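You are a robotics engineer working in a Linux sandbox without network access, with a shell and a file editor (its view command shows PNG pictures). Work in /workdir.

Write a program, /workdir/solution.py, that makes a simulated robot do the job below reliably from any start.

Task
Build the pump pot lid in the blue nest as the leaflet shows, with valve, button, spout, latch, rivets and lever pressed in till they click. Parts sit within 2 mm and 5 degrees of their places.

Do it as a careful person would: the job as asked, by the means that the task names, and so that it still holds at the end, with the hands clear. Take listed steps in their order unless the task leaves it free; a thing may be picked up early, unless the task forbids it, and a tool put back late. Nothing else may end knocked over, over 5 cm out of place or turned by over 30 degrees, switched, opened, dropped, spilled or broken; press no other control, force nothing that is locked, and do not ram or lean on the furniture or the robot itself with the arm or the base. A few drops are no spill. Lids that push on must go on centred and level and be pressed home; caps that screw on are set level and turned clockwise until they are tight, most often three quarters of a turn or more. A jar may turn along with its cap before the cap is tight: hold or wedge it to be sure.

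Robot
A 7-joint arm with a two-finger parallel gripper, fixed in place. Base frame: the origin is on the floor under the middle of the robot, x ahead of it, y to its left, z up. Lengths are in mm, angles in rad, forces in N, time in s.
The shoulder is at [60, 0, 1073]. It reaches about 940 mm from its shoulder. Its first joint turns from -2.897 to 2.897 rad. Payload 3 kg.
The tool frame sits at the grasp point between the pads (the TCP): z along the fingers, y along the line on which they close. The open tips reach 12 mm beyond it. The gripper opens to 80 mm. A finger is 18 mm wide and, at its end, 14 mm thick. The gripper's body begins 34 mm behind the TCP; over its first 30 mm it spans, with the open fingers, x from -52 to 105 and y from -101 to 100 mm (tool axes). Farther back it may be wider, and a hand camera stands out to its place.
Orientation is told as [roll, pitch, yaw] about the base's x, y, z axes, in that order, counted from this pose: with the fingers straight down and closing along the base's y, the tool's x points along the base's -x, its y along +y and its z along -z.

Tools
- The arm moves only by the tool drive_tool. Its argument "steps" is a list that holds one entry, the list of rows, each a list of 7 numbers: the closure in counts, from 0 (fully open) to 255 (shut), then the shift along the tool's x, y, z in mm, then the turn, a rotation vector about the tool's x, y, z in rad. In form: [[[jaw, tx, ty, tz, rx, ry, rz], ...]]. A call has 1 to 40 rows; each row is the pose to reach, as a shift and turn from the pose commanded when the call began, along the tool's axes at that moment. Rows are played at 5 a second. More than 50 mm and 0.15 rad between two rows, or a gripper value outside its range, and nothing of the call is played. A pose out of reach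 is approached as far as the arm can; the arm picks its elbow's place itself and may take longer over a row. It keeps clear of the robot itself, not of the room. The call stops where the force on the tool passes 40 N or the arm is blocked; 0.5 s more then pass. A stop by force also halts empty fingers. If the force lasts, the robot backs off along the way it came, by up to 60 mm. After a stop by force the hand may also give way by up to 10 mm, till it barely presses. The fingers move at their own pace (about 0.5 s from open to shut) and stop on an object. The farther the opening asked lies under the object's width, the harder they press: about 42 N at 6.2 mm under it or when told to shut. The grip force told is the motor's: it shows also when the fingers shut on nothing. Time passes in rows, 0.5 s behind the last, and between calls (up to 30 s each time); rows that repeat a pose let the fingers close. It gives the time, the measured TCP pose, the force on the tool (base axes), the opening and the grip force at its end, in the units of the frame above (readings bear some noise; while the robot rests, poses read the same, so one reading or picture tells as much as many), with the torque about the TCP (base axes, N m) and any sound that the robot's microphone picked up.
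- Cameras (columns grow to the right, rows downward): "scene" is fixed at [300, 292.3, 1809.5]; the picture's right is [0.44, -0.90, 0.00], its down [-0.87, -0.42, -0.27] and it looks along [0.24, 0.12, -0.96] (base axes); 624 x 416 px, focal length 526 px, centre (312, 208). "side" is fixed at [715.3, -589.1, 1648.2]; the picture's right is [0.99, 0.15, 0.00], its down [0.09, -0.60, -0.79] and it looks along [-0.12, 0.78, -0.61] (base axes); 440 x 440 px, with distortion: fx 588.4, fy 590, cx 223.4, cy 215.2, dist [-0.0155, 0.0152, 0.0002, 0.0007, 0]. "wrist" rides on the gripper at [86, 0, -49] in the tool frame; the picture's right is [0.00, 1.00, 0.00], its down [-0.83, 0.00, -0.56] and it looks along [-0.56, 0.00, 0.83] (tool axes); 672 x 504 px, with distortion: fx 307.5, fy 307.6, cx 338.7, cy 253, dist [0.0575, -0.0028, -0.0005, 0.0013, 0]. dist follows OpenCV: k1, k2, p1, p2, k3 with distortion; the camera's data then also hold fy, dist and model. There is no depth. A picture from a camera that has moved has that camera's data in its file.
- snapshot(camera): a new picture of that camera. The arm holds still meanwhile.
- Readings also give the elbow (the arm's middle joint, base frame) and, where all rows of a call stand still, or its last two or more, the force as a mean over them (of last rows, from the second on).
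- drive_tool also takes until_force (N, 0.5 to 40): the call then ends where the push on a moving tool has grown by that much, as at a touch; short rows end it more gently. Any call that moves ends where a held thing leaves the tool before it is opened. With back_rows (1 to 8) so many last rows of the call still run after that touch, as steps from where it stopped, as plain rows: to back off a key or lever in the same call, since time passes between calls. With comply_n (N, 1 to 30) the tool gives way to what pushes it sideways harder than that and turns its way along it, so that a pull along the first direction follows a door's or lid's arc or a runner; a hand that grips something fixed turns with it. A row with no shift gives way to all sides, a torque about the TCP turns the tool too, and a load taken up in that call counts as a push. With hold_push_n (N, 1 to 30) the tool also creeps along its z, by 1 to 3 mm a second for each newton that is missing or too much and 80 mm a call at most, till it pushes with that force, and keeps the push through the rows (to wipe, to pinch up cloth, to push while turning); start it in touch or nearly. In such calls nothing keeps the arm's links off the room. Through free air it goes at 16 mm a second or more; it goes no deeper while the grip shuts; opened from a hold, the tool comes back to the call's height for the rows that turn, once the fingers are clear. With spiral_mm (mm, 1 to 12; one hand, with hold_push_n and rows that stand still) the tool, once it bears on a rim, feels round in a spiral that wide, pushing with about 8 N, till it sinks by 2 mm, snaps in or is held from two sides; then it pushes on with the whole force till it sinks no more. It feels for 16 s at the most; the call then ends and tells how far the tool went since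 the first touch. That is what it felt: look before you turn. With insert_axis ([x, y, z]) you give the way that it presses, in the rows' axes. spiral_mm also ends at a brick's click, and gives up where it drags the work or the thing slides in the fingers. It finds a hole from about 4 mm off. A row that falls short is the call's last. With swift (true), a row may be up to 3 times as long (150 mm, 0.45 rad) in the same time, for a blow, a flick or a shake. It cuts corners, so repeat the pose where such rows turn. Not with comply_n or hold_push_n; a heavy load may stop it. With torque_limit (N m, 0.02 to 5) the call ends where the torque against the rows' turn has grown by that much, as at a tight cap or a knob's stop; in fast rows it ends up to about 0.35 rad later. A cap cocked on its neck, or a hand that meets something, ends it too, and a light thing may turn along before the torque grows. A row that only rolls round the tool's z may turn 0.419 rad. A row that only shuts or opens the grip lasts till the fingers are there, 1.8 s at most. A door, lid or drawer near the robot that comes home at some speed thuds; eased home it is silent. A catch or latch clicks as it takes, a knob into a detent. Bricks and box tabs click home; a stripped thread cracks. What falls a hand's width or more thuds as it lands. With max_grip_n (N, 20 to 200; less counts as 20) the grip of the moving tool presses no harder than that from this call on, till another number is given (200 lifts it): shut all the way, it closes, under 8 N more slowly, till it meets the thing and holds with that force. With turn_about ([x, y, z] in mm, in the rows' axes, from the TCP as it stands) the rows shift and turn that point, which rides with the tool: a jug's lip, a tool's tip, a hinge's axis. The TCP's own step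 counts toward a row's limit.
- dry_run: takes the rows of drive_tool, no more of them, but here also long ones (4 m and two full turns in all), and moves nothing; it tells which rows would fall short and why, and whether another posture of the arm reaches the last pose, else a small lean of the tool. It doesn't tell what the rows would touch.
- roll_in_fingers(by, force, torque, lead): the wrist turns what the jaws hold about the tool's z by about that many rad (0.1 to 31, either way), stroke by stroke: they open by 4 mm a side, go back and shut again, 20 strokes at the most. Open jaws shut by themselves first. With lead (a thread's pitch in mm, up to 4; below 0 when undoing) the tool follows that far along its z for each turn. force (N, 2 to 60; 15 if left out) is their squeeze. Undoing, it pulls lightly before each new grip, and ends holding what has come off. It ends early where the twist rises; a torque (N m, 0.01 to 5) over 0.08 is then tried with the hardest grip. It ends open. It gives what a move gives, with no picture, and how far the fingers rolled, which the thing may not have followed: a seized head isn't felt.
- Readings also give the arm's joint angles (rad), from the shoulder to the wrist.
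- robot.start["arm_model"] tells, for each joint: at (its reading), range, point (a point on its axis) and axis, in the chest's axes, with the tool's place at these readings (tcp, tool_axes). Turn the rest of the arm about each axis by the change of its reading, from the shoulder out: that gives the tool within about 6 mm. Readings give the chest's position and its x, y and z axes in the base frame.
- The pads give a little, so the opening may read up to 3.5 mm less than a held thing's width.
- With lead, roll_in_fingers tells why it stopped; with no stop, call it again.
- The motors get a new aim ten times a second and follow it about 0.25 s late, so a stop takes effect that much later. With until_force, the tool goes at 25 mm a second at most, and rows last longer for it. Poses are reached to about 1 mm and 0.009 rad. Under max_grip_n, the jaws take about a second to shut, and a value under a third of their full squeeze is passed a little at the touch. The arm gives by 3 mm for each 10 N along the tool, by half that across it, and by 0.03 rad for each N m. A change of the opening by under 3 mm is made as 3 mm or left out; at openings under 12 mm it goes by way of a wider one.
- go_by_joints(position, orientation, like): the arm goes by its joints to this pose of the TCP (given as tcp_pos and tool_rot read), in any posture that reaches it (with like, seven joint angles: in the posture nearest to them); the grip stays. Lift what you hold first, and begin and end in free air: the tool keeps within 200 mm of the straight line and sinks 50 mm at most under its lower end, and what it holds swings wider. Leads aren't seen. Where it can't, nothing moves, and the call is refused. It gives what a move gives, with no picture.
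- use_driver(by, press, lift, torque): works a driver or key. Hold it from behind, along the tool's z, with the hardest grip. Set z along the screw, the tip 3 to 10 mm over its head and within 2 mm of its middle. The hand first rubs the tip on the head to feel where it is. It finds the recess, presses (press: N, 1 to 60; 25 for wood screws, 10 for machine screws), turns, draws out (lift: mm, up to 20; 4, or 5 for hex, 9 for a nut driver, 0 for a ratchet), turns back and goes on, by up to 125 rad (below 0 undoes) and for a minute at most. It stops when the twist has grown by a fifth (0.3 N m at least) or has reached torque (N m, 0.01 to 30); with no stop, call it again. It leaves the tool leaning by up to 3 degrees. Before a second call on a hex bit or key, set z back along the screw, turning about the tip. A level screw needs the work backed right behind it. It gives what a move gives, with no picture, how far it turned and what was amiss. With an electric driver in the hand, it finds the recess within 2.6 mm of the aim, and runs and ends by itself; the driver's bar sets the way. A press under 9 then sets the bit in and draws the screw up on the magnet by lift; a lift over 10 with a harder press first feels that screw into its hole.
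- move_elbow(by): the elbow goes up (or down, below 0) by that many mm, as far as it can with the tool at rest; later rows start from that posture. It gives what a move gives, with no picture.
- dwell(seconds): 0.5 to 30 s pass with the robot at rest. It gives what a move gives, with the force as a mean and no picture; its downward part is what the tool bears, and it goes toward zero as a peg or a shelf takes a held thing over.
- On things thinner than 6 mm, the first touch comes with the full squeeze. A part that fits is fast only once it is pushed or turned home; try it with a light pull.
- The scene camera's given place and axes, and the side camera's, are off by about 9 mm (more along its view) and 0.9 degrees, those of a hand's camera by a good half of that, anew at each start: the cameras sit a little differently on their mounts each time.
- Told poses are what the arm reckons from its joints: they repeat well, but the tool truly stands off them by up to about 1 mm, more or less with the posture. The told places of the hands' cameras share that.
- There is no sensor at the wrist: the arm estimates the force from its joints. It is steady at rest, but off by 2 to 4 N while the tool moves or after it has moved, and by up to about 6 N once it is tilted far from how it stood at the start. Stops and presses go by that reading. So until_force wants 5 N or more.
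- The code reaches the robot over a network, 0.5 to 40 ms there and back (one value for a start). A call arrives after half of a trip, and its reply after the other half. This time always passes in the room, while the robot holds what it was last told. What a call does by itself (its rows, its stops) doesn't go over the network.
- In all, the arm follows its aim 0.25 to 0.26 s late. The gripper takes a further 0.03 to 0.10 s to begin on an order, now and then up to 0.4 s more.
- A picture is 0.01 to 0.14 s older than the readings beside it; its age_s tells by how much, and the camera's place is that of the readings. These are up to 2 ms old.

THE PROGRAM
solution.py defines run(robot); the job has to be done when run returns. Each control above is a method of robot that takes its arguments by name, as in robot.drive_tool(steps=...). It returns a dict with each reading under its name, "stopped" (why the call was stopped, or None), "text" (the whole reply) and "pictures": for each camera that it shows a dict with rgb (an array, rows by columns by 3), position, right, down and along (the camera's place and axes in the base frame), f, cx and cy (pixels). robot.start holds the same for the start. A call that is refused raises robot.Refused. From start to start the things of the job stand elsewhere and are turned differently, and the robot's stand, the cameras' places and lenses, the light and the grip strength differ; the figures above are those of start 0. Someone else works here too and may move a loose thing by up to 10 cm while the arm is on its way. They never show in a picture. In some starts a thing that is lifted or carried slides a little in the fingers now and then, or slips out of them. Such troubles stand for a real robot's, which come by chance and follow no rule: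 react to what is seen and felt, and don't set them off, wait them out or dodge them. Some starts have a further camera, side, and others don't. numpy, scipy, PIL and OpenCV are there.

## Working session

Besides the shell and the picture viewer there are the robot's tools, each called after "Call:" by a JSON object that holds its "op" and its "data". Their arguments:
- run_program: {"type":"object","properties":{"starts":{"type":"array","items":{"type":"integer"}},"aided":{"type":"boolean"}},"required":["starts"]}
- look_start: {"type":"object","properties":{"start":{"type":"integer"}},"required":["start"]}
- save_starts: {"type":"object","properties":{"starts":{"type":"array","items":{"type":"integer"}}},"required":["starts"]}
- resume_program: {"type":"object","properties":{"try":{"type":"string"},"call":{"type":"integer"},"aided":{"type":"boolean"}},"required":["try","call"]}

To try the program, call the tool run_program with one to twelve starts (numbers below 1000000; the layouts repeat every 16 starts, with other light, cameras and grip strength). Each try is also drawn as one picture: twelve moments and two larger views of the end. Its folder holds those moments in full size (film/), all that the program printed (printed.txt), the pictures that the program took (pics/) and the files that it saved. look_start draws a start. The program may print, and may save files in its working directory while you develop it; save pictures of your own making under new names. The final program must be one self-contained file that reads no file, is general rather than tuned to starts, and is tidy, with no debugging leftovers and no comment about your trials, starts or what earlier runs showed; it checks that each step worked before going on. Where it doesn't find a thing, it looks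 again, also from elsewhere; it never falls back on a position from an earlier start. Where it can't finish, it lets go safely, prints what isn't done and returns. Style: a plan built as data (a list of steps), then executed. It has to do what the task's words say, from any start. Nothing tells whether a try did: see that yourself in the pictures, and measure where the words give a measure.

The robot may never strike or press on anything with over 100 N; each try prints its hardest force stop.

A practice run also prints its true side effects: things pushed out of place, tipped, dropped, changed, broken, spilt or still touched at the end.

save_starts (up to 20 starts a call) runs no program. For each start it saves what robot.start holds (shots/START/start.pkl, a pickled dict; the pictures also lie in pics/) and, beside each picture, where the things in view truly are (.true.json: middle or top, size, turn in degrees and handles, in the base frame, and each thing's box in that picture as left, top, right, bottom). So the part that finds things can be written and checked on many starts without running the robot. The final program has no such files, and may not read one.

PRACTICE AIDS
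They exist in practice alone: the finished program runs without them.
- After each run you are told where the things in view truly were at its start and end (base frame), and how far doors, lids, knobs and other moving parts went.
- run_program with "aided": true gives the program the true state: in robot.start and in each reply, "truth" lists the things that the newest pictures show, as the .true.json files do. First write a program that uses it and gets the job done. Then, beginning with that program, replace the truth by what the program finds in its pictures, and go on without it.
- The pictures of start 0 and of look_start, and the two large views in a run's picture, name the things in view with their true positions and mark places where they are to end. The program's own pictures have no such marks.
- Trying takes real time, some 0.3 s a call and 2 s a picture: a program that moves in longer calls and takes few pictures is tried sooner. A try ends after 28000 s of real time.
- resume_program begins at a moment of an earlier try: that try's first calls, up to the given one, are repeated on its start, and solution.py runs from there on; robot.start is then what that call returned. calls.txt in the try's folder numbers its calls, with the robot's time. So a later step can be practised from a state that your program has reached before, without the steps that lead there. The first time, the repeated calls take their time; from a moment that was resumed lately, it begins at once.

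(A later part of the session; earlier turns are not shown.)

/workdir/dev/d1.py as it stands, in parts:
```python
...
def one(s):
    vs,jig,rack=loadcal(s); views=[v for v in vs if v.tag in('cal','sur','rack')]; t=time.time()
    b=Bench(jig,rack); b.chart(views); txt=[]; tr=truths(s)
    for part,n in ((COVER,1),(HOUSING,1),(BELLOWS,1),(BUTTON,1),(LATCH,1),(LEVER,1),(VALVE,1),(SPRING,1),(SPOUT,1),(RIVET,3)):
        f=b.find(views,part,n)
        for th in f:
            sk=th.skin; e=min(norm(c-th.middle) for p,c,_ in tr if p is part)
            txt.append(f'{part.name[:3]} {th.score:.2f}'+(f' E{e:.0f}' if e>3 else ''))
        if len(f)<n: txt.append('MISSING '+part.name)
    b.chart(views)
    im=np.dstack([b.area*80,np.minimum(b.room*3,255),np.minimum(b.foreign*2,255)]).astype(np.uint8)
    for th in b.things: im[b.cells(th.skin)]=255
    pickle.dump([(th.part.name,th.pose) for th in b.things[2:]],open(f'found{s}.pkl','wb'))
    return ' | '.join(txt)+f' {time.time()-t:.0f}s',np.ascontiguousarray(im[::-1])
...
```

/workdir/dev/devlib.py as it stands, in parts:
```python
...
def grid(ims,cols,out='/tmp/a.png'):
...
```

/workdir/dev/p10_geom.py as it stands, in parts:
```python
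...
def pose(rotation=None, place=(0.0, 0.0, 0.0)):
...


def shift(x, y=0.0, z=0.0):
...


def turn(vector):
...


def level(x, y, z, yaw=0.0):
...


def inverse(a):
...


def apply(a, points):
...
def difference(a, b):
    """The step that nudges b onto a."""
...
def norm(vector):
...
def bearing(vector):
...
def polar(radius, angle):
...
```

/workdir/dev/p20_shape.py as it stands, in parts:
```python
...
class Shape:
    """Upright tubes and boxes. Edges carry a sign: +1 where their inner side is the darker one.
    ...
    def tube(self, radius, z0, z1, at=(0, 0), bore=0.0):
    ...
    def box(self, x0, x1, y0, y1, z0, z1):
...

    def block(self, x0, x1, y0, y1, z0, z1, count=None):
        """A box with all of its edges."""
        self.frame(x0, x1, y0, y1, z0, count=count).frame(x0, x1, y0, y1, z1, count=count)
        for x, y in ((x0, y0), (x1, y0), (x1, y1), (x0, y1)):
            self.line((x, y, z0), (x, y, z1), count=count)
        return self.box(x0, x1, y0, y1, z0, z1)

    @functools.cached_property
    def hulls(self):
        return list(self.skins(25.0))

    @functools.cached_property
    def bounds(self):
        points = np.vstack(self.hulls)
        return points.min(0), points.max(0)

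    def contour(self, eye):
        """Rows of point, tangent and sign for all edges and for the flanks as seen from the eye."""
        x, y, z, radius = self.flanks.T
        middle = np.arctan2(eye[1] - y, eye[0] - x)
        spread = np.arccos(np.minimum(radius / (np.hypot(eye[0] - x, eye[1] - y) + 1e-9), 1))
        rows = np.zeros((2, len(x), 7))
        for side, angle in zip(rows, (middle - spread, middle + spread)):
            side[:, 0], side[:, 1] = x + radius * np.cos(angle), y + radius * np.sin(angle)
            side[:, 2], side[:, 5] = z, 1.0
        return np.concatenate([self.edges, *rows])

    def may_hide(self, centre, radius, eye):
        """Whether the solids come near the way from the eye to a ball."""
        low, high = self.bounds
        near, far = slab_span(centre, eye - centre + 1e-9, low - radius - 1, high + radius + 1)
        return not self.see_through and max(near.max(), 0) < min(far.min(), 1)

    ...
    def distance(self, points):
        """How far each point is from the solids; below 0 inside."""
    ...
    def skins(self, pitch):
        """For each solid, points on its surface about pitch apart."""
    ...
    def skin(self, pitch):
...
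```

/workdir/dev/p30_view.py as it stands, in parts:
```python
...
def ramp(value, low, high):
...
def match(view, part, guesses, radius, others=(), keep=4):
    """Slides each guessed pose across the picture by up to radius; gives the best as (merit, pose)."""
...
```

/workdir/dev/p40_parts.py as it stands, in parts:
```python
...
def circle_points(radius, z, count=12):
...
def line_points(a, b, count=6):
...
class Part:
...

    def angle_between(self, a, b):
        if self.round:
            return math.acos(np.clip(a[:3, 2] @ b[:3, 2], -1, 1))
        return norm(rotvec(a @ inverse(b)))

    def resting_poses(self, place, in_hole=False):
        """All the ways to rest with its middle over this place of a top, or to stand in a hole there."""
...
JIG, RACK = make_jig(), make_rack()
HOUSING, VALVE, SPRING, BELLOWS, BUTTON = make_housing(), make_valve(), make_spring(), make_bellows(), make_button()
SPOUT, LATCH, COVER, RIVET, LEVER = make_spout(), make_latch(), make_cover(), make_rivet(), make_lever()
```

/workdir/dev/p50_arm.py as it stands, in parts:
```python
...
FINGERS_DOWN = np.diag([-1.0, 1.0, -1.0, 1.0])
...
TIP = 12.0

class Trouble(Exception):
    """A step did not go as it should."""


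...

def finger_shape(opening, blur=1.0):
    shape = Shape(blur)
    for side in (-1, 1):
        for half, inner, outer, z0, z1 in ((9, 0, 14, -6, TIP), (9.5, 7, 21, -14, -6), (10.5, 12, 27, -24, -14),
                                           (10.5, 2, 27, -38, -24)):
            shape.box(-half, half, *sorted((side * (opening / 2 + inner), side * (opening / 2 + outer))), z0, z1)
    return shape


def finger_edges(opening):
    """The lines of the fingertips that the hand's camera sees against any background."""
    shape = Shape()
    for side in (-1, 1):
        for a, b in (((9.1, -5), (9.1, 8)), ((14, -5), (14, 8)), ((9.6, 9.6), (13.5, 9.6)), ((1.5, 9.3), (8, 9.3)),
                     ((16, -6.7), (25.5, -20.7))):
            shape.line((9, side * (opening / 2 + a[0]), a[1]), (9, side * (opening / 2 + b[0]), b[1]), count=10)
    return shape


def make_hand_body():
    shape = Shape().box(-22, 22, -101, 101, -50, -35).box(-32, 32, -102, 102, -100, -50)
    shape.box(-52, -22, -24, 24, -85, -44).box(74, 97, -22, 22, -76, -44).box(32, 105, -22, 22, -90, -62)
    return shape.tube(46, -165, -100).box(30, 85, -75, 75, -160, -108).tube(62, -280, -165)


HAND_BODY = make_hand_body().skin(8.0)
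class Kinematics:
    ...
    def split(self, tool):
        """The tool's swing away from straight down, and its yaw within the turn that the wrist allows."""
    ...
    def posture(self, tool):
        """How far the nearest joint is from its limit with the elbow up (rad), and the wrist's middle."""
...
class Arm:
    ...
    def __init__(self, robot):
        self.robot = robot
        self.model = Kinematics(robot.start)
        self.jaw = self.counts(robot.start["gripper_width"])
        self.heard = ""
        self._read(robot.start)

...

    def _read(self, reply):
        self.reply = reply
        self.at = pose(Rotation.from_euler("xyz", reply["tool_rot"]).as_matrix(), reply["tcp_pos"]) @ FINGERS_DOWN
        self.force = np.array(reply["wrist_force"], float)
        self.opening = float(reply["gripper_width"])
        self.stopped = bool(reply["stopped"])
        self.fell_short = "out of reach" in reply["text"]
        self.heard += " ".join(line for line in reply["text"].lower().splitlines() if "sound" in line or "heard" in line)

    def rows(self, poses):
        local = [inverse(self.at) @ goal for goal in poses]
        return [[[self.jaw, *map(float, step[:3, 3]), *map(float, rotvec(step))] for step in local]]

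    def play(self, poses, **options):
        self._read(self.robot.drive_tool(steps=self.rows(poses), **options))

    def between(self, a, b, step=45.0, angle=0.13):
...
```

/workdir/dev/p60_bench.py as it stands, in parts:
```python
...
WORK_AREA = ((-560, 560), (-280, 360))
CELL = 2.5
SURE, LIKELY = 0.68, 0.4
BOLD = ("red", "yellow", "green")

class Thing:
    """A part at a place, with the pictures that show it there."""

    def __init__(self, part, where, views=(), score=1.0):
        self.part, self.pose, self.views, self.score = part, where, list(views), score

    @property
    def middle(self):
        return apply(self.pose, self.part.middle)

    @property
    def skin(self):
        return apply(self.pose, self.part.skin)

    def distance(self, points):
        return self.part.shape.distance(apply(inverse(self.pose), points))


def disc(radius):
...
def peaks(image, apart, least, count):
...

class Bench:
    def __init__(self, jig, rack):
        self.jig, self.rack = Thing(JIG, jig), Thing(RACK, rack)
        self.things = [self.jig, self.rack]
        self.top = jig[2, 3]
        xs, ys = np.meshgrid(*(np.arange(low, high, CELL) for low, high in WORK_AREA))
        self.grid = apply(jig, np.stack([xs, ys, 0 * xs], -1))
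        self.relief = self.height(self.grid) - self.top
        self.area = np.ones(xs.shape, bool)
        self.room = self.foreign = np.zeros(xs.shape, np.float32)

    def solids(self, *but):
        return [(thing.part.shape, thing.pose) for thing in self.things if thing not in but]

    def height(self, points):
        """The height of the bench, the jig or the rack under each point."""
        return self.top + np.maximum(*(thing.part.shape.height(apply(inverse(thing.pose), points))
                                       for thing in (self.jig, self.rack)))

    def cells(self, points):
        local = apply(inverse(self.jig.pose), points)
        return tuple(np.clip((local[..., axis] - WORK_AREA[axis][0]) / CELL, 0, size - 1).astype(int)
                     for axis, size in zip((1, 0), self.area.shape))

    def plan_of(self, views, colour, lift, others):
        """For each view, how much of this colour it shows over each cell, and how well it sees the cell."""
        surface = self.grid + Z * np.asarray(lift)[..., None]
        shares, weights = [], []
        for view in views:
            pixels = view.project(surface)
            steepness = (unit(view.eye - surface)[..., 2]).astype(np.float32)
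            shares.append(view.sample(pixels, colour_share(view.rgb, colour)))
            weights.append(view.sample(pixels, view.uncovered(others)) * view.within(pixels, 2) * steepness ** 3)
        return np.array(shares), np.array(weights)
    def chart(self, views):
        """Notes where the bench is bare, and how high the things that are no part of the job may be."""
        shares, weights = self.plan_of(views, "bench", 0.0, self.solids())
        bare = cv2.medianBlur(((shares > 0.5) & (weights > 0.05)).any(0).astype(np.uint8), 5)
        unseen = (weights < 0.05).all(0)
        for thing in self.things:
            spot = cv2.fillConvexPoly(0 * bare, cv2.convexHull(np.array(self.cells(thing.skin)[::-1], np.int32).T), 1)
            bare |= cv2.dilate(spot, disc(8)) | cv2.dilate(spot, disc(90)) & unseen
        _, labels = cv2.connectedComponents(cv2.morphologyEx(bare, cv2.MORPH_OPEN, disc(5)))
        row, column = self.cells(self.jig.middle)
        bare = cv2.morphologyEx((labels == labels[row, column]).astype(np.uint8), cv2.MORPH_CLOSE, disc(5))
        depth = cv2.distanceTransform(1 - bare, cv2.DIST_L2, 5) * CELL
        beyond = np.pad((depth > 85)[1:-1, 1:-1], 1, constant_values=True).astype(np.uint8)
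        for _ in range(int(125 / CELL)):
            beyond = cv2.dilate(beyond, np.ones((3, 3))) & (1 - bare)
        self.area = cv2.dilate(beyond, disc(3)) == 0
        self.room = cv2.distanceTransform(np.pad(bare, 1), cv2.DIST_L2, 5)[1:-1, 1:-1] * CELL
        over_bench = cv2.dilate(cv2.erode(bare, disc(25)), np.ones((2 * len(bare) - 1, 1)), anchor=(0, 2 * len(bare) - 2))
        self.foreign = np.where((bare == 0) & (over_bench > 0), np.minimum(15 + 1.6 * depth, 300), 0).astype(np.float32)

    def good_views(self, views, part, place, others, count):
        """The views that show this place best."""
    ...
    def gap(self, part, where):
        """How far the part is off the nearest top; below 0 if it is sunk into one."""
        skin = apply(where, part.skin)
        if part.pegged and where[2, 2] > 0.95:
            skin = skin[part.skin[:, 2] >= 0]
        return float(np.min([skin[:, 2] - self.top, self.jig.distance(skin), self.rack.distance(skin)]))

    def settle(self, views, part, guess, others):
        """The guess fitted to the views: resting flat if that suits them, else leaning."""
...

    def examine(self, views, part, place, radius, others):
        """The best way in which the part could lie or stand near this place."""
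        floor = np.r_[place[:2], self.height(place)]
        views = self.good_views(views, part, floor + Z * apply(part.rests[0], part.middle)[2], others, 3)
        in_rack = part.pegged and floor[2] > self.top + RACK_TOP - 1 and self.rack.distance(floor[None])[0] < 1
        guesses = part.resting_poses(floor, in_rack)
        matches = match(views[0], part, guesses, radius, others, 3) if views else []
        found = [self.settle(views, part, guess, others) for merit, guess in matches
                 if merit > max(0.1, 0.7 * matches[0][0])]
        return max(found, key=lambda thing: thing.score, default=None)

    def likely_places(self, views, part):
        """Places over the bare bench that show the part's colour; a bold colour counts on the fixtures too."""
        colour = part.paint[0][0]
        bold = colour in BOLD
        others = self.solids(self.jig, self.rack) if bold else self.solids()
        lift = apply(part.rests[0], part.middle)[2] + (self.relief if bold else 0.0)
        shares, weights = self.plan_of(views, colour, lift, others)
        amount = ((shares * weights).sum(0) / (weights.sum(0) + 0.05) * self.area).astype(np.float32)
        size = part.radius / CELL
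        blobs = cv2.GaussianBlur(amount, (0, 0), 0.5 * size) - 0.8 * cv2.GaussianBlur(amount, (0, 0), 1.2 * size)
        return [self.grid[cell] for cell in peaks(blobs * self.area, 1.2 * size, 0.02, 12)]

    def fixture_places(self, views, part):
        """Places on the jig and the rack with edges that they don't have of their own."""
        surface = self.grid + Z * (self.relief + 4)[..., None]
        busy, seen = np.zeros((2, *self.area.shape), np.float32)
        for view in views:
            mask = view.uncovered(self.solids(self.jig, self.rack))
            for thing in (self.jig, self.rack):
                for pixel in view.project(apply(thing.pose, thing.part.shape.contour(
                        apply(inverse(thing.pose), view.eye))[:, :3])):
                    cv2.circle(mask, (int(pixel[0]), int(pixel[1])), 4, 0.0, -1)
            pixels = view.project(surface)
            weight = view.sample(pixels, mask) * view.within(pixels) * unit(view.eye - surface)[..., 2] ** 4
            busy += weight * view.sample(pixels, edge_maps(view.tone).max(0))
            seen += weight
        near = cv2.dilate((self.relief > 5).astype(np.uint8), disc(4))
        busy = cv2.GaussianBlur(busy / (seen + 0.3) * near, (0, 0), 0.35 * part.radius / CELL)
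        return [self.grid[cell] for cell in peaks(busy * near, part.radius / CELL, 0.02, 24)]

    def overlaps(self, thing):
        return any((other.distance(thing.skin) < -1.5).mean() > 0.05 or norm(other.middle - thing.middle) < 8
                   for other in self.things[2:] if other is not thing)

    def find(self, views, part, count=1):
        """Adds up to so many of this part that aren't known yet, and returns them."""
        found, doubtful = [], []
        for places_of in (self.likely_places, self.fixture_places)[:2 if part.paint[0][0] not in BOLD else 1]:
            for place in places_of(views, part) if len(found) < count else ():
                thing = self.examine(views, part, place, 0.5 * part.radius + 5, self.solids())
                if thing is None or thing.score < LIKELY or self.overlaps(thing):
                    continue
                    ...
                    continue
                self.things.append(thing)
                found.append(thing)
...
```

```bash
cd /workdir/dev; python - <<'E'
s=open('p50_arm.py').read()
a=s.index('def finger_edges'); b=s.index('def make_hand_body')
s=s[:a]+'''@functools.cache
def finger_points(opening):
    """Points on the fingers: close together at the tips, wider apart behind them."""
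    tips, *rest = zip(*np.split(np.array(list(zip(finger_shape(opening).skins(3.0), finger_shape(opening).skins(7.0))),
                                         object), 2))
    return np.vstack([fine for fine, _ in tips] + [coarse for pair in rest for _, coarse in pair])


'''+s[b:]
a=s.index('def finger_shape'); b=s.index('def make_hand_body')
s=s[:a]+'''@functools.cache
def finger_shape(opening):
    shape = Shape(blur=0.7)
    for half, inner, outer, z0, z1 in ((9, 0, 14, -6, TIP), (9.5, 7, 21, -14, -6), (10.5, 12, 27, -24, -14),
                                       (10.5, 2, 27, -38, -24)):
        for side in (-1, 1):
            shape.box(-half, half, *sorted((side * (opening / 2 + inner), side * (opening / 2 + outer))), z0, z1)
    return shape


@functools.cache
def finger_points(opening):
    """Points on the fingers: close together at the tips, wider apart behind them."""
    shape = finger_shape(opening)
    return np.vstack(list(shape.skins(3.6))[:2] + list(shape.skins(7.0))[2:])


'''+s[b:]
s=s.replace('''        self.heard = ""
        self._read''','''        self.bias = np.zeros(3)
        self.clicks = 0
        self._read''')
a=s.index('    def _read'); b=s.index('    def rows')
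s=s[:a]+'''    def _read(self, reply):
        self.told = pose(Rotation.from_euler("xyz", reply["tool_rot"]).as_matrix(), reply["tcp_pos"]) @ FINGERS_DOWN
        self.force = np.array(reply["wrist_force"], float)
        self.opening = float(reply["gripper_width"])
        self.stopped = bool(reply["stopped"])
        self.fell_short = "out of reach" in reply["text"]
        self.clicks += "click" in reply["text"].replace(str(reply["stopped"]), "")
        self.reply = reply  #dbg
        LOG.append((reply["t"], np.round(self.at[:3, 3], 1), reply["wrist_force"], self.opening, [l for l in reply["text"].splitlines() if l.split(":")[0] not in KNOWN]))  #dbg

    @property
    def at(self):
        """The tool's pose as the hand's camera tells it."""
        return shift(self.bias) @ self.told

'''+s[b:]
s=s.replace('''class Trouble''','''LOG = []  #dbg
KNOWN = ("t", "tcp_pos", "tool_rot", "wrist_force", "wrist_torque", "gripper_width", "gripper_force", "joint angles", "elbow", "joints allow a turn about the tool's z of", "chest position", "chest axes")  #dbg
class Trouble''')
open('p50_arm.py','w').write(s)

s=open('p20_shape.py').read()
s+='''
    def crust(self):
        """Points on all faces of the solids, under a millimetre apart."""
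        faces = [Shape().tube(ring, z, z, (x, y)).skin(0.8) for x, y, radius, bore, *ends in self.tubes
                 for ring in np.arange(bore, radius, 0.8) for z in ends]
        return np.vstack([self.skin(0.8), *faces])
'''
open('p20_shape.py','w').write(s)

s=open('p40_parts.py').read()
s=s.replace('''    def angle_between''','''    @functools.cached_property
    def crust(self):
        return self.shape.crust()

    def angle_between''')
open('p40_parts.py','w').write(s)

s=open('p60_bench.py').read()
a=s.index('class Bench:'); b=s.index('    def cells(self')
s=s[:a]+'''class Bench:
    """The fixtures (jig and rack) and the parts, in the base frame."""

    def __init__(self, jig, shoulder):
        self.jig, self.rack = Thing(JIG, jig), None
        self.fixtures, self.parts = [self.jig], []
        self.top = jig[2, 3]
        xs, ys = np.meshgrid(*(np.arange(low, high, CELL) for low, high in WORK_AREA))
        self.grid = apply(jig, np.stack([xs, ys, 0 * xs], -1))
        self.distance = np.linalg.norm((self.grid - shoulder)[..., :2], axis=-1)
        self.area = self.distance < REACH
        self.room = self.foreign = np.zeros(xs.shape, np.float32)

    @property
    def things(self):
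        return self.fixtures + self.parts

    def solids(self, *but):
        return [(thing.part.shape, thing.pose) for thing in self.things if thing not in but]

    def height(self, points):
        """The height of the bench, the jig or the rack under each point."""
        return self.top + np.max([thing.part.shape.height(apply(inverse(thing.pose), points))
                                  for thing in self.fixtures], 0)

'''+s[b:]
s=s.replace("CELL = 2.5\n","CELL = 2.5\nREACH = 900\n")
s=s.replace("self.area = cv2.dilate(beyond, disc(3)) == 0","self.area = (cv2.dilate(beyond, disc(3)) == 0) & (self.distance < REACH)")
s=s.replace("self.jig.distance(skin), self.rack.distance(skin)]","*(thing.distance(skin) for thing in self.fixtures)]")
s=s.replace("self.solids(self.jig, self.rack)","self.solids(*self.fixtures)").replace("for thing in (self.jig, self.rack):","for thing in self.fixtures:")
s=s.replace("(self.relief if bold else 0.0)","(self.height(self.grid) - self.top if bold else 0.0)")
s=s.replace("        surface = self.grid + Z * (self.relief + 4)[..., None]\n","        relief = self.height(self.grid) - self.top\n        surface = self.grid + Z * (relief + 4)[..., None]\n").replace("(self.relief > 5)","(relief > 5)")
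s=s.replace("self.things[2:]","self.parts").replace("self.things.append(thing)","self.parts.append(thing)")
s=s.replace("[:2 if part.paint[0][0] not in BOLD else 1]","[:2 if part.paint[0][0] not in BOLD and part.radius < 40 else 1]")
a=s.index('    def examine(self'); b=s.index('    def likely_places')
s=s[:a]+'''    def examine(self, views, part, place, radius, others):
        """The best way in which the part could lie, stand or lean near this place."""
        floor = np.r_[place[:2], self.height(place)]
        views = self.good_views(views, part, floor + Z * apply(part.rests[0], part.middle)[2], others, 3)
        in_rack = part.pegged and self.rack is not None and self.rack.distance(floor[None] - Z)[0] < 0
        rounds = [part.resting_poses(floor, in_rack)]
        if norm((place - self.jig.pose[:3, 3])[:2]) < 20 and part.radius < 25:
            middle = np.r_[floor[:2], self.top + 19]
            rounds.append([shift(middle) @ turn(polar(0.45, angle)) @ shift(-apply(flat, part.middle)) @ flat
                           for flat in rounds[0] for angle in np.arange(6) * math.tau / 6])
        found = []
        for guesses in rounds if views else ():
            matches = match(views[0], part, guesses, radius, others, 3 + len(guesses) // 200)
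            found += [self.settle(views, part, guess, others) for merit, guess in matches
                      if merit > max(0.1, 0.7 * matches[0][0])]
        return max(found, key=lambda thing: thing.score, default=None)

'''+s[b:]
open('p60_bench.py','w').write(s)
E
cat > p70_plan.py <<'E'


# ---------------------------------------------------------------------------
# Choosing how to hold a part and where to set it down
# ---------------------------------------------------------------------------

JAW_GAP = 3.2
PAD_SPOTS = np.array([(x, 0.0, z) for x in np.arange(-9, 9.1, 1.5) for z in np.arange(-4, 14.1, 1.0)])


def patch(a, b, c=None):
    """Points on the line from a to b, or on the rectangle that c adds to it."""
    points = line_points(a, b, 6 if c is not None else 12)
    return points if c is None else np.vstack([points + step for step in line_points(a, c, 5) - a])


def across(diameter, z0, z1):
    return Y, diameter, patch((0, 0, z0), (0, 0, z1)), 0.0


def wall(degrees):
    out = polar(1, math.radians(degrees))
    return out, 3.0, patch(50.3 * out + 44 * Z, 50.3 * out + 57 * Z), 0.0


# For each part: the closing direction, the width, where the pads may bear (halfway between them), and a surcharge.
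GRIPS = {
    HOUSING: [wall(0), wall(120), wall(240)],
    VALVE: [across(18, 1, 11)],
    SPRING: [across(33, 16, 31)],
    BELLOWS: [across(56, 26, 39)],
    BUTTON: [across(50, 4, 18)],
    COVER: [(polar(1, angle), 58.8, patch(14 * Z, 28 * Z), 0.0) for angle in np.arange(8) * math.pi / 8],
    RIVET: [across(13, 0.5, 8.2), (Z, 24.2, patch((-1.5, -1.5, -2), (1.5, -1.5, -2), (-1.5, 1.5, -2)), 0.8)],
    LEVER: [(Y, 29.7, patch((0, -7.35, 1.5), (0, -7.35, 10)), 0.0), (X, 15, patch((0, 0, 1), (0, 0, 12)), 0.3)],
    LATCH: [(X, 23.2, patch((0, -1.5, 1), (0, 10, 1), (0, -1.5, 11.5)), 0.0),
            (Y, 13.1, patch((-8, 4.15, 1), (8, 4.15, 1), (-8, 4.15, 11.5)), 0.2),
            (X, 19.8, patch((0, -2, -24), (0, -2, -12), (0, 2, -24)), 0.8),
            (Z, 39.5, patch((-8, -2, -7.25), (8, -2, -7.25), (-8, 2, -7.25)), 0.9)],
    SPOUT: [(X, 22, patch((0, -1, 1), (0, 16, 1), (0, -1, 11)), 0.0),
            (Y, 33, patch((-5, 7.5, 1), (5, 7.5, 1), (-5, 7.5, 11)), 0.1),
            *((Z, 12, patch((5.5 * side, 1, 6), (5.5 * side, 15, 6), (10.5 * side, 1, 6)), 0.7) for side in (-1, 1))],
}


class Hold:
    """One direction of the fingers on a part, with the spots of the pads that may bear on it."""

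    def __init__(self, closing, approach, width, bearing_points, surcharge):
        centre = bearing_points.mean(0)
        self.tool = pose(np.array([np.cross(closing, approach), closing, approach]).T, centre)
        self.width, self.opening = width, max(width + 2 * JAW_GAP, 14.0)
        on_pad = apply(inverse(self.tool), bearing_points)[None] + PAD_SPOTS[:, None]
        cover = (ramp(np.abs(on_pad[..., 0]), 9.0, 6.0) * ramp(np.abs(on_pad[..., 2] - 3.0), 8.8, 6.0)).mean(1)
        enough = cover > 0.33
        self.spots = PAD_SPOTS[enough]
        self.costs = surcharge + 2.0 * (1 - cover[enough]) ** 2 + 0.002 * ((self.spots - 3 * Z) ** 2).sum(1)


@functools.cache
def holds_of(part):
    holds = []
    for closing, *details in GRIPS[part]:
        first = -Z if abs(closing[2]) < 0.5 else X
        for angle in np.radians(np.arange(0, 360, 5)):
            holds += [Hold(side * closing, apply(turn(closing * angle), first), *details) for side in (-1, 1)]
    return holds


def alike(part, where):
    """The poses that look the same as this one; a round part that lies gets its y level."""
    if not part.round:
        return [where]
    if abs(where[2, 2]) > 0.8:
        return [where @ turn(Z * angle) for angle in np.arange(18) * math.tau / 18]
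    return [where @ turn(Z * bearing(-where[2, :2]))]


class Terrain:
    """Heights of everything on the bench, at 1 mm, widened by margins for the fingers and for the hand."""

    def __init__(self, bench, things):
        self.to_map = shift(-WORK_AREA[0][0], -WORK_AREA[1][0]) @ inverse(bench.jig.pose)
        heights = cv2.resize(bench.foreign, None, fx=CELL, fy=CELL)
        self.columns, self.rows = heights.shape[::-1]
        for thing in things:
            points = apply(self.to_map @ thing.pose, thing.part.crust)
            np.maximum.at(heights.reshape(-1), self.cells(points), points[:, 2].astype(np.float32))
        self.tight, self.easy, self.wide = (cv2.dilate(heights, disc(margin * CELL)).ravel() for margin in (1, 3, 7))

    def cells(self, points):
        return (np.clip(points[..., 1], 0, self.rows - 1).astype(int) * self.columns
                + np.clip(points[..., 0], 0, self.columns - 1).astype(int))

    def clearance(self, heights, tool, points, spots=np.zeros((1, 3))):
        """How high the tool's points stay over the heights, with the tool set back by each of the spots."""
        frame = self.to_map @ tool
        points = apply(frame, points)[None] - (spots @ frame[:3, :3].T)[:, None]
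        return (points[..., 2] - heights[self.cells(points)]).min(1)

    def hand_clearance(self, tool, opening):
        return min(self.clearance(self.wide, tool, points)[0] for points in (HAND_BODY, finger_points(opening)))


class Berth:
    """A place for a part. Over entry mm its peg is still out of the hole; it may be let go up to slack mm short."""

    def __init__(self, where, base=None, entry=0.0, slack=0.0):
        self.pose, self.base, self.entry, self.slack = where, base, entry, slack


@dataclasses.dataclass
class Move:
    cost: float
    hold: Hold
    tool: np.ndarray
    source: np.ndarray
    berth: Berth
    target: np.ndarray
    short: float


class Planner:
    """Plans the next move of one thing."""

    def __init__(self, bench, arm, thing):
        self.bench, self.arm, self.thing, self.part = bench, arm, thing, thing.part
        self.terrain = Terrain(bench, [other for other in bench.things if other is not thing])
        self.memory = {}

    def end_costs(self, hold, where, slack):
        """For each spot of the hold, what it costs to have the part in the fingers there, and how short it stays."""
        key = (hold, where.tobytes(), slack)
        if key not in self.memory:
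            self.memory[key] = self._end_costs(hold, where @ hold.tool, slack)
        return self.memory[key]

    def _end_costs(self, hold, tool, slack):
        terrain, never = self.terrain, (np.full(len(hold.spots), np.inf), np.zeros(len(hold.spots)))
        fingers = np.vstack([finger_points(hold.opening), finger_points(hold.width)])
        tips = terrain.clearance(terrain.tight, tool, fingers, hold.spots)
        usual = hold.spots[np.argmin(hold.costs + 10 * (tips + slack < 1.0))]
        hand = (terrain.clearance(terrain.wide, tool, HAND_BODY, usual[None]) - (hold.spots - usual) @ tool[2, :3])
        short = np.clip(np.maximum(1.8 - tips, 8.0 - hand), 0.0, slack)
        free = (tips + short >= 1.0) & (hand + short >= 4.0)
        if not free.any():
            return never
        margin, wrist = self.arm.model.posture(tool)
        if margin < 0.1 or terrain.clearance(terrain.wide, shift(wrist), circle_points(50, -55))[0] < 10:
            return never
        margin = min(margin, self.arm.model.posture(shift(0, 0, 120) @ tool)[0] + 0.05)
        roomy = terrain.clearance(terrain.easy, tool, fingers, hold.spots) + short >= 0.5
        costs = (0.06 * short + 0.5 * ~roomy + 0.4 * ramp(tips + short, 1.8, 1.0) + 0.5 * ramp(hand + short, 12.0, 4.0)
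                 + 1.5 * ramp(margin, 0.5, 0.1) ** 2 + 0.03 * abs(self.arm.model.split(tool)[1] - self.arm.yaw))
        return np.where(free & (margin >= 0.1), costs, np.inf), short

    def own_room(self, hold, where):
        """Which spots let the open fingers come down on the part without meeting it."""
        tool = where @ hold.tool
        points = apply(inverse(tool), apply(where, self.part.skin))
        rises = np.array([0, 5, 10, 16, 24])[:, None, None] * tool[2, :3]
        points = (points[None] - rises).reshape(-1, 3)
        points = points[(np.abs(points[:, 1]) > hold.opening / 2 - 1.2) & (np.abs(points[:, 0]) < 22)]
        deep = apply(inverse(tool), apply(where, self.part.skin))[:, 2].min() + hold.spots[:, 2] > -30
        if len(points) == 0:
            return deep
        moved = (points[None] + hold.spots[:, None]).reshape(-1, 3)
        return deep & (finger_shape(hold.opening).distance(moved).reshape(len(hold.spots), -1).min(1) > 1.0)

    def move_between(self, source, berths):
        """The best single move from the source pose to one of the berths, or None."""
        sources = [(None, where) for where in alike(self.part, source)]
        targets = [(berth, where) for berth in berths for where in alike(self.part, berth.pose)]
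        options = []
        for hold in holds_of(self.part):
            ends = [[(berth, where) for berth, where in poses
                     if where[2, :3] @ hold.tool[:3, 2] < -0.42 and abs(where[2, :3] @ hold.tool[:3, 1]) < 0.55]
                    for poses in (sources, targets)]
            if all(ends):
                leans = [min(1 + where[2, :3] @ hold.tool[:3, 2] + 2 * (where[2, :3] @ hold.tool[:3, 1]) ** 2
                             for _, where in end) for end in ends]
                options.append((3.0 * sum(leans), hold, *ends))
        best = None
        for lean_cost, hold, starts, stops in sorted(options, key=lambda option: option[0] + option[1].costs.min()):
            if best is not None and lean_cost + hold.costs.min() > best.cost - 0.1:
                break
            taking = np.array([self.end_costs(hold, where, 0.0)[0] for _, where in starts])
            if np.isinf(taking).all():
                continue
            giving, short = np.array([self.end_costs(hold, where, berth.slack) for berth, where in stops]).swapaxes(0, 1)
            total = lean_cost + hold.costs + taking.min(0) + giving.min(0)
            if np.isfinite(total).any():
                total[~self.own_room(hold, starts[0][1])] = np.inf
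            spot = total.argmin()
            if total[spot] < (np.inf if best is None else best.cost):
                start, stop = taking[:, spot].argmin(), giving[:, spot].argmin()
                best = Move(total[spot], hold, hold.tool @ shift(-hold.spots[spot]), starts[start][1], *stops[stop],
                            short[stop, spot])
        return best

    def free_places(self):
        """Bare places on the bench, away from the jig, the handiest first."""
        bench = self.bench
        heights = cv2.resize(self.terrain.tight.reshape(self.terrain.rows, -1), bench.room.shape[::-1])
        room = np.minimum(bench.room, cv2.distanceTransform((heights < 2).astype(np.uint8), cv2.DIST_L2, 5) * CELL)
        from_nest = np.linalg.norm(bench.grid - bench.jig.pose[:3, 3], axis=-1)
        merit = (np.minimum(room - self.part.radius, 70) - 0.25 * np.abs(bench.distance - 560)
                 - 0.03 * np.linalg.norm(bench.grid - self.thing.middle, axis=-1) + 200)
        merit[(room < self.part.radius + 22) | (from_nest < NEST_ROOM + 10) | (bench.distance > 760)] = 0
        return [bench.grid[cell] for cell in peaks(merit, 70 / CELL, 0, 4)]

    def move_aside(self, goals):
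        """A move to a bare place from which one of the goals can be reached."""
        best, least = None, np.inf
        rests = sorted(self.part.rests, key=lambda rest: -rest[2, :3] @ self.thing.pose[2, :3])
        for place, rest in itertools.product(self.free_places(), rests):
            yaws = [0.0] if self.part.round and abs(rest[2, 2]) > 0.9 else np.arange(12) * math.tau / 12
            for where in (level(*place, yaw) @ rest for yaw in yaws):
                move = self.move_between(self.thing.pose, [Berth(where, slack=1.0)])
                onward = move and move.cost < least and self.move_between(where, goals)
                if onward and move.cost + onward.cost < least:
                    best, least = move, move.cost + onward.cost
            if best is not None:
                break
        return best
E
sed -i '1s/^import functools/import dataclasses\nimport functools\nimport itertools/' p10_geom.py
python - <<'E'
s=open('p50_arm.py').read()
s=s.replace('''    def rows(self''','''    @property
    def yaw(self):
        return self.model.split(self.at)[1]

    def rows(self''')
open('p50_arm.py','w').write(s)
s=open('p60_bench.py').read()
s=s.replace("REACH = 900\n","REACH = 900\nNEST_ROOM = 160\n")
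open('p60_bench.py','w').write(s)
s=open('d1.py').read()
s=s.replace("b=Bench(jig,rack); b.chart(views);","b=Bench(jig,np.array([60,0,1073.])); b.chart(views); r,=b.find(views,RACK); b.parts.remove(r); b.fixtures.append(r); b.rack=r; print(s,round(r.score,2),np.round(difference(r.pose,rack),2));")
s=s.replace("pickle.dump([(th.part.name,th.pose) for th in b.things[2:]],","pickle.dump(([(th.part.name,th.pose) for th in b.things[2:]],b.room,b.foreign),")
open('d1.py','w').write(s)
E
export OMP_NUM_THREADS=1; time python d1.py
```

```text
0 0.92 [-0.01 -0.02  0.11 -0.    0.    0.  ]
1 0.82 [ 0.05 -0.16  0.41 -0.    0.    0.  ]
4 0.91 [ 0.03 -0.08  0.14 -0.   -0.   -0.  ]
5 0.83 [ 0.15 -0.16  0.56 -0.    0.   -0.  ]
10 0.93 [ 0.09 -0.19  0.23 -0.    0.    0.  ]
11 0.89 [ 0.   -0.05  0.17 -0.    0.    0.  ]
12 0.92 [ 0.06 -0.12  0.11 -0.    0.   -0.  ]
13 0.88 [ 0.1  -0.12  0.07 -0.01 -0.    0.  ]
0 cov 0.83 | hou 0.75 | bel 0.81 | but 0.78 | lat 0.75 E3 | lev 0.82 | val 0.69 | spr 0.66 | spo 0.74 | riv 0.87 | riv 0.88 | riv 0.86 17s
1 cov 0.66 | hou 0.62 | bel 0.74 | but 0.72 | lat 0.77 | lev 0.78 | val 0.71 | spr 0.85 | spo 0.83 | riv 0.80 | riv 0.79 | riv 0.76 12s
2 cov 0.86 | hou 0.78 | bel 0.80 | but 0.80 | lat 0.76 | lev 0.86 | val 0.73 | spr 0.60 | spo 0.81 | riv 0.88 | riv 0.81 | riv 0.87 22s
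3 cov 0.88 | hou 0.74 | bel 0.84 | but 0.75 | lat 0.78 | lev 0.78 | val 0.70 | spr 0.71 | spo 0.89 | riv 0.86 | riv 0.86 | riv 0.87 9s
4 cov 0.85 | hou 0.76 | bel 0.87 | but 0.65 | lat 0.73 | lev 0.80 | val 0.78 | spr 0.68 | spo 0.77 | riv 0.87 | riv 0.82 | riv 0.74 30s
5 cov 0.72 | hou 0.64 | bel 0.68 | but 0.72 | lat 0.81 | lev 0.80 | val 0.74 | spr 0.76 | spo 0.87 | riv 0.87 | riv 0.86 | riv 0.82 17s
6 cov 0.88 | hou 0.72 | bel 0.74 | but 0.65 | lat 0.73 | lev 0.80 | val 0.68 | MISSING spring | spo 0.74 | riv 0.85 | riv 0.84 | riv 0.77 23s
7 cov 0.85 | hou 0.82 | bel 0.81 | but 0.79 | lat 0.80 | lev 0.79 | val 0.75 | spr 0.68 | spo 0.89 | riv 0.89 | riv 0.77 | riv 0.71 18s
8 cov 0.69 | hou 0.60 | bel 0.70 | but 0.53 | lat 0.69 | lev 0.77 | val 0.69 | spr 0.65 | spo 0.76 | riv 0.80 | riv 0.79 | riv 0.63 34s
9 cov 0.88 | hou 0.81 | bel 0.82 | but 0.82 | lat 0.82 | lev 0.80 | val 0.77 | spr 0.75 | spo 0.88 | riv 0.85 | riv 0.88 | riv 0.88 10s
10 cov 0.80 | hou 0.66 | bel 0.81 | but 0.80 | lat 0.76 | lev 0.82 | val 0.77 | spr 0.77 | spo 0.88 | riv 0.88 | riv 0.83 | riv 0.79 12s
11 cov 0.86 | hou 0.69 | bel 0.85 | but 0.72 | lat 0.72 | lev 0.79 | val 0.71 | spr 0.79 | spo 0.82 | riv 0.84 | riv 0.85 | riv 0.85 9s
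12 cov 0.58 | hou 0.78 | bel 0.86 | but 0.71 | lat 0.81 | lev 0.82 | val 0.77 | spr 0.67 | spo 0.71 | riv 0.85 | riv 0.84 | riv 0.83 17s
13 cov 0.71 | hou 0.69 | bel 0.85 | but 0.66 | lat 0.74 | lev 0.82 | val 0.76 | spr 0.66 | spo 0.44 E82 | riv 0.83 | riv 0.80 | riv 0.84 36s
14 cov 0.81 | hou 0.75 | bel 0.77 | but 0.66 | lat 0.73 | lev 0.81 | val 0.77 | spr 0.66 | spo 0.85 | riv 0.87 | riv 0.86 | riv 0.64 29s
15 cov 0.87 | hou 0.80 | bel 0.88 | but 0.73 | lat 0.81 | lev 0.82 | val 0.68 | MISSING spring | spo 0.87 | riv 0.85 | riv 0.83 | riv 0.78 17s
real	2m46.840s
user	5m10.376s
sys	0m7.516s
```

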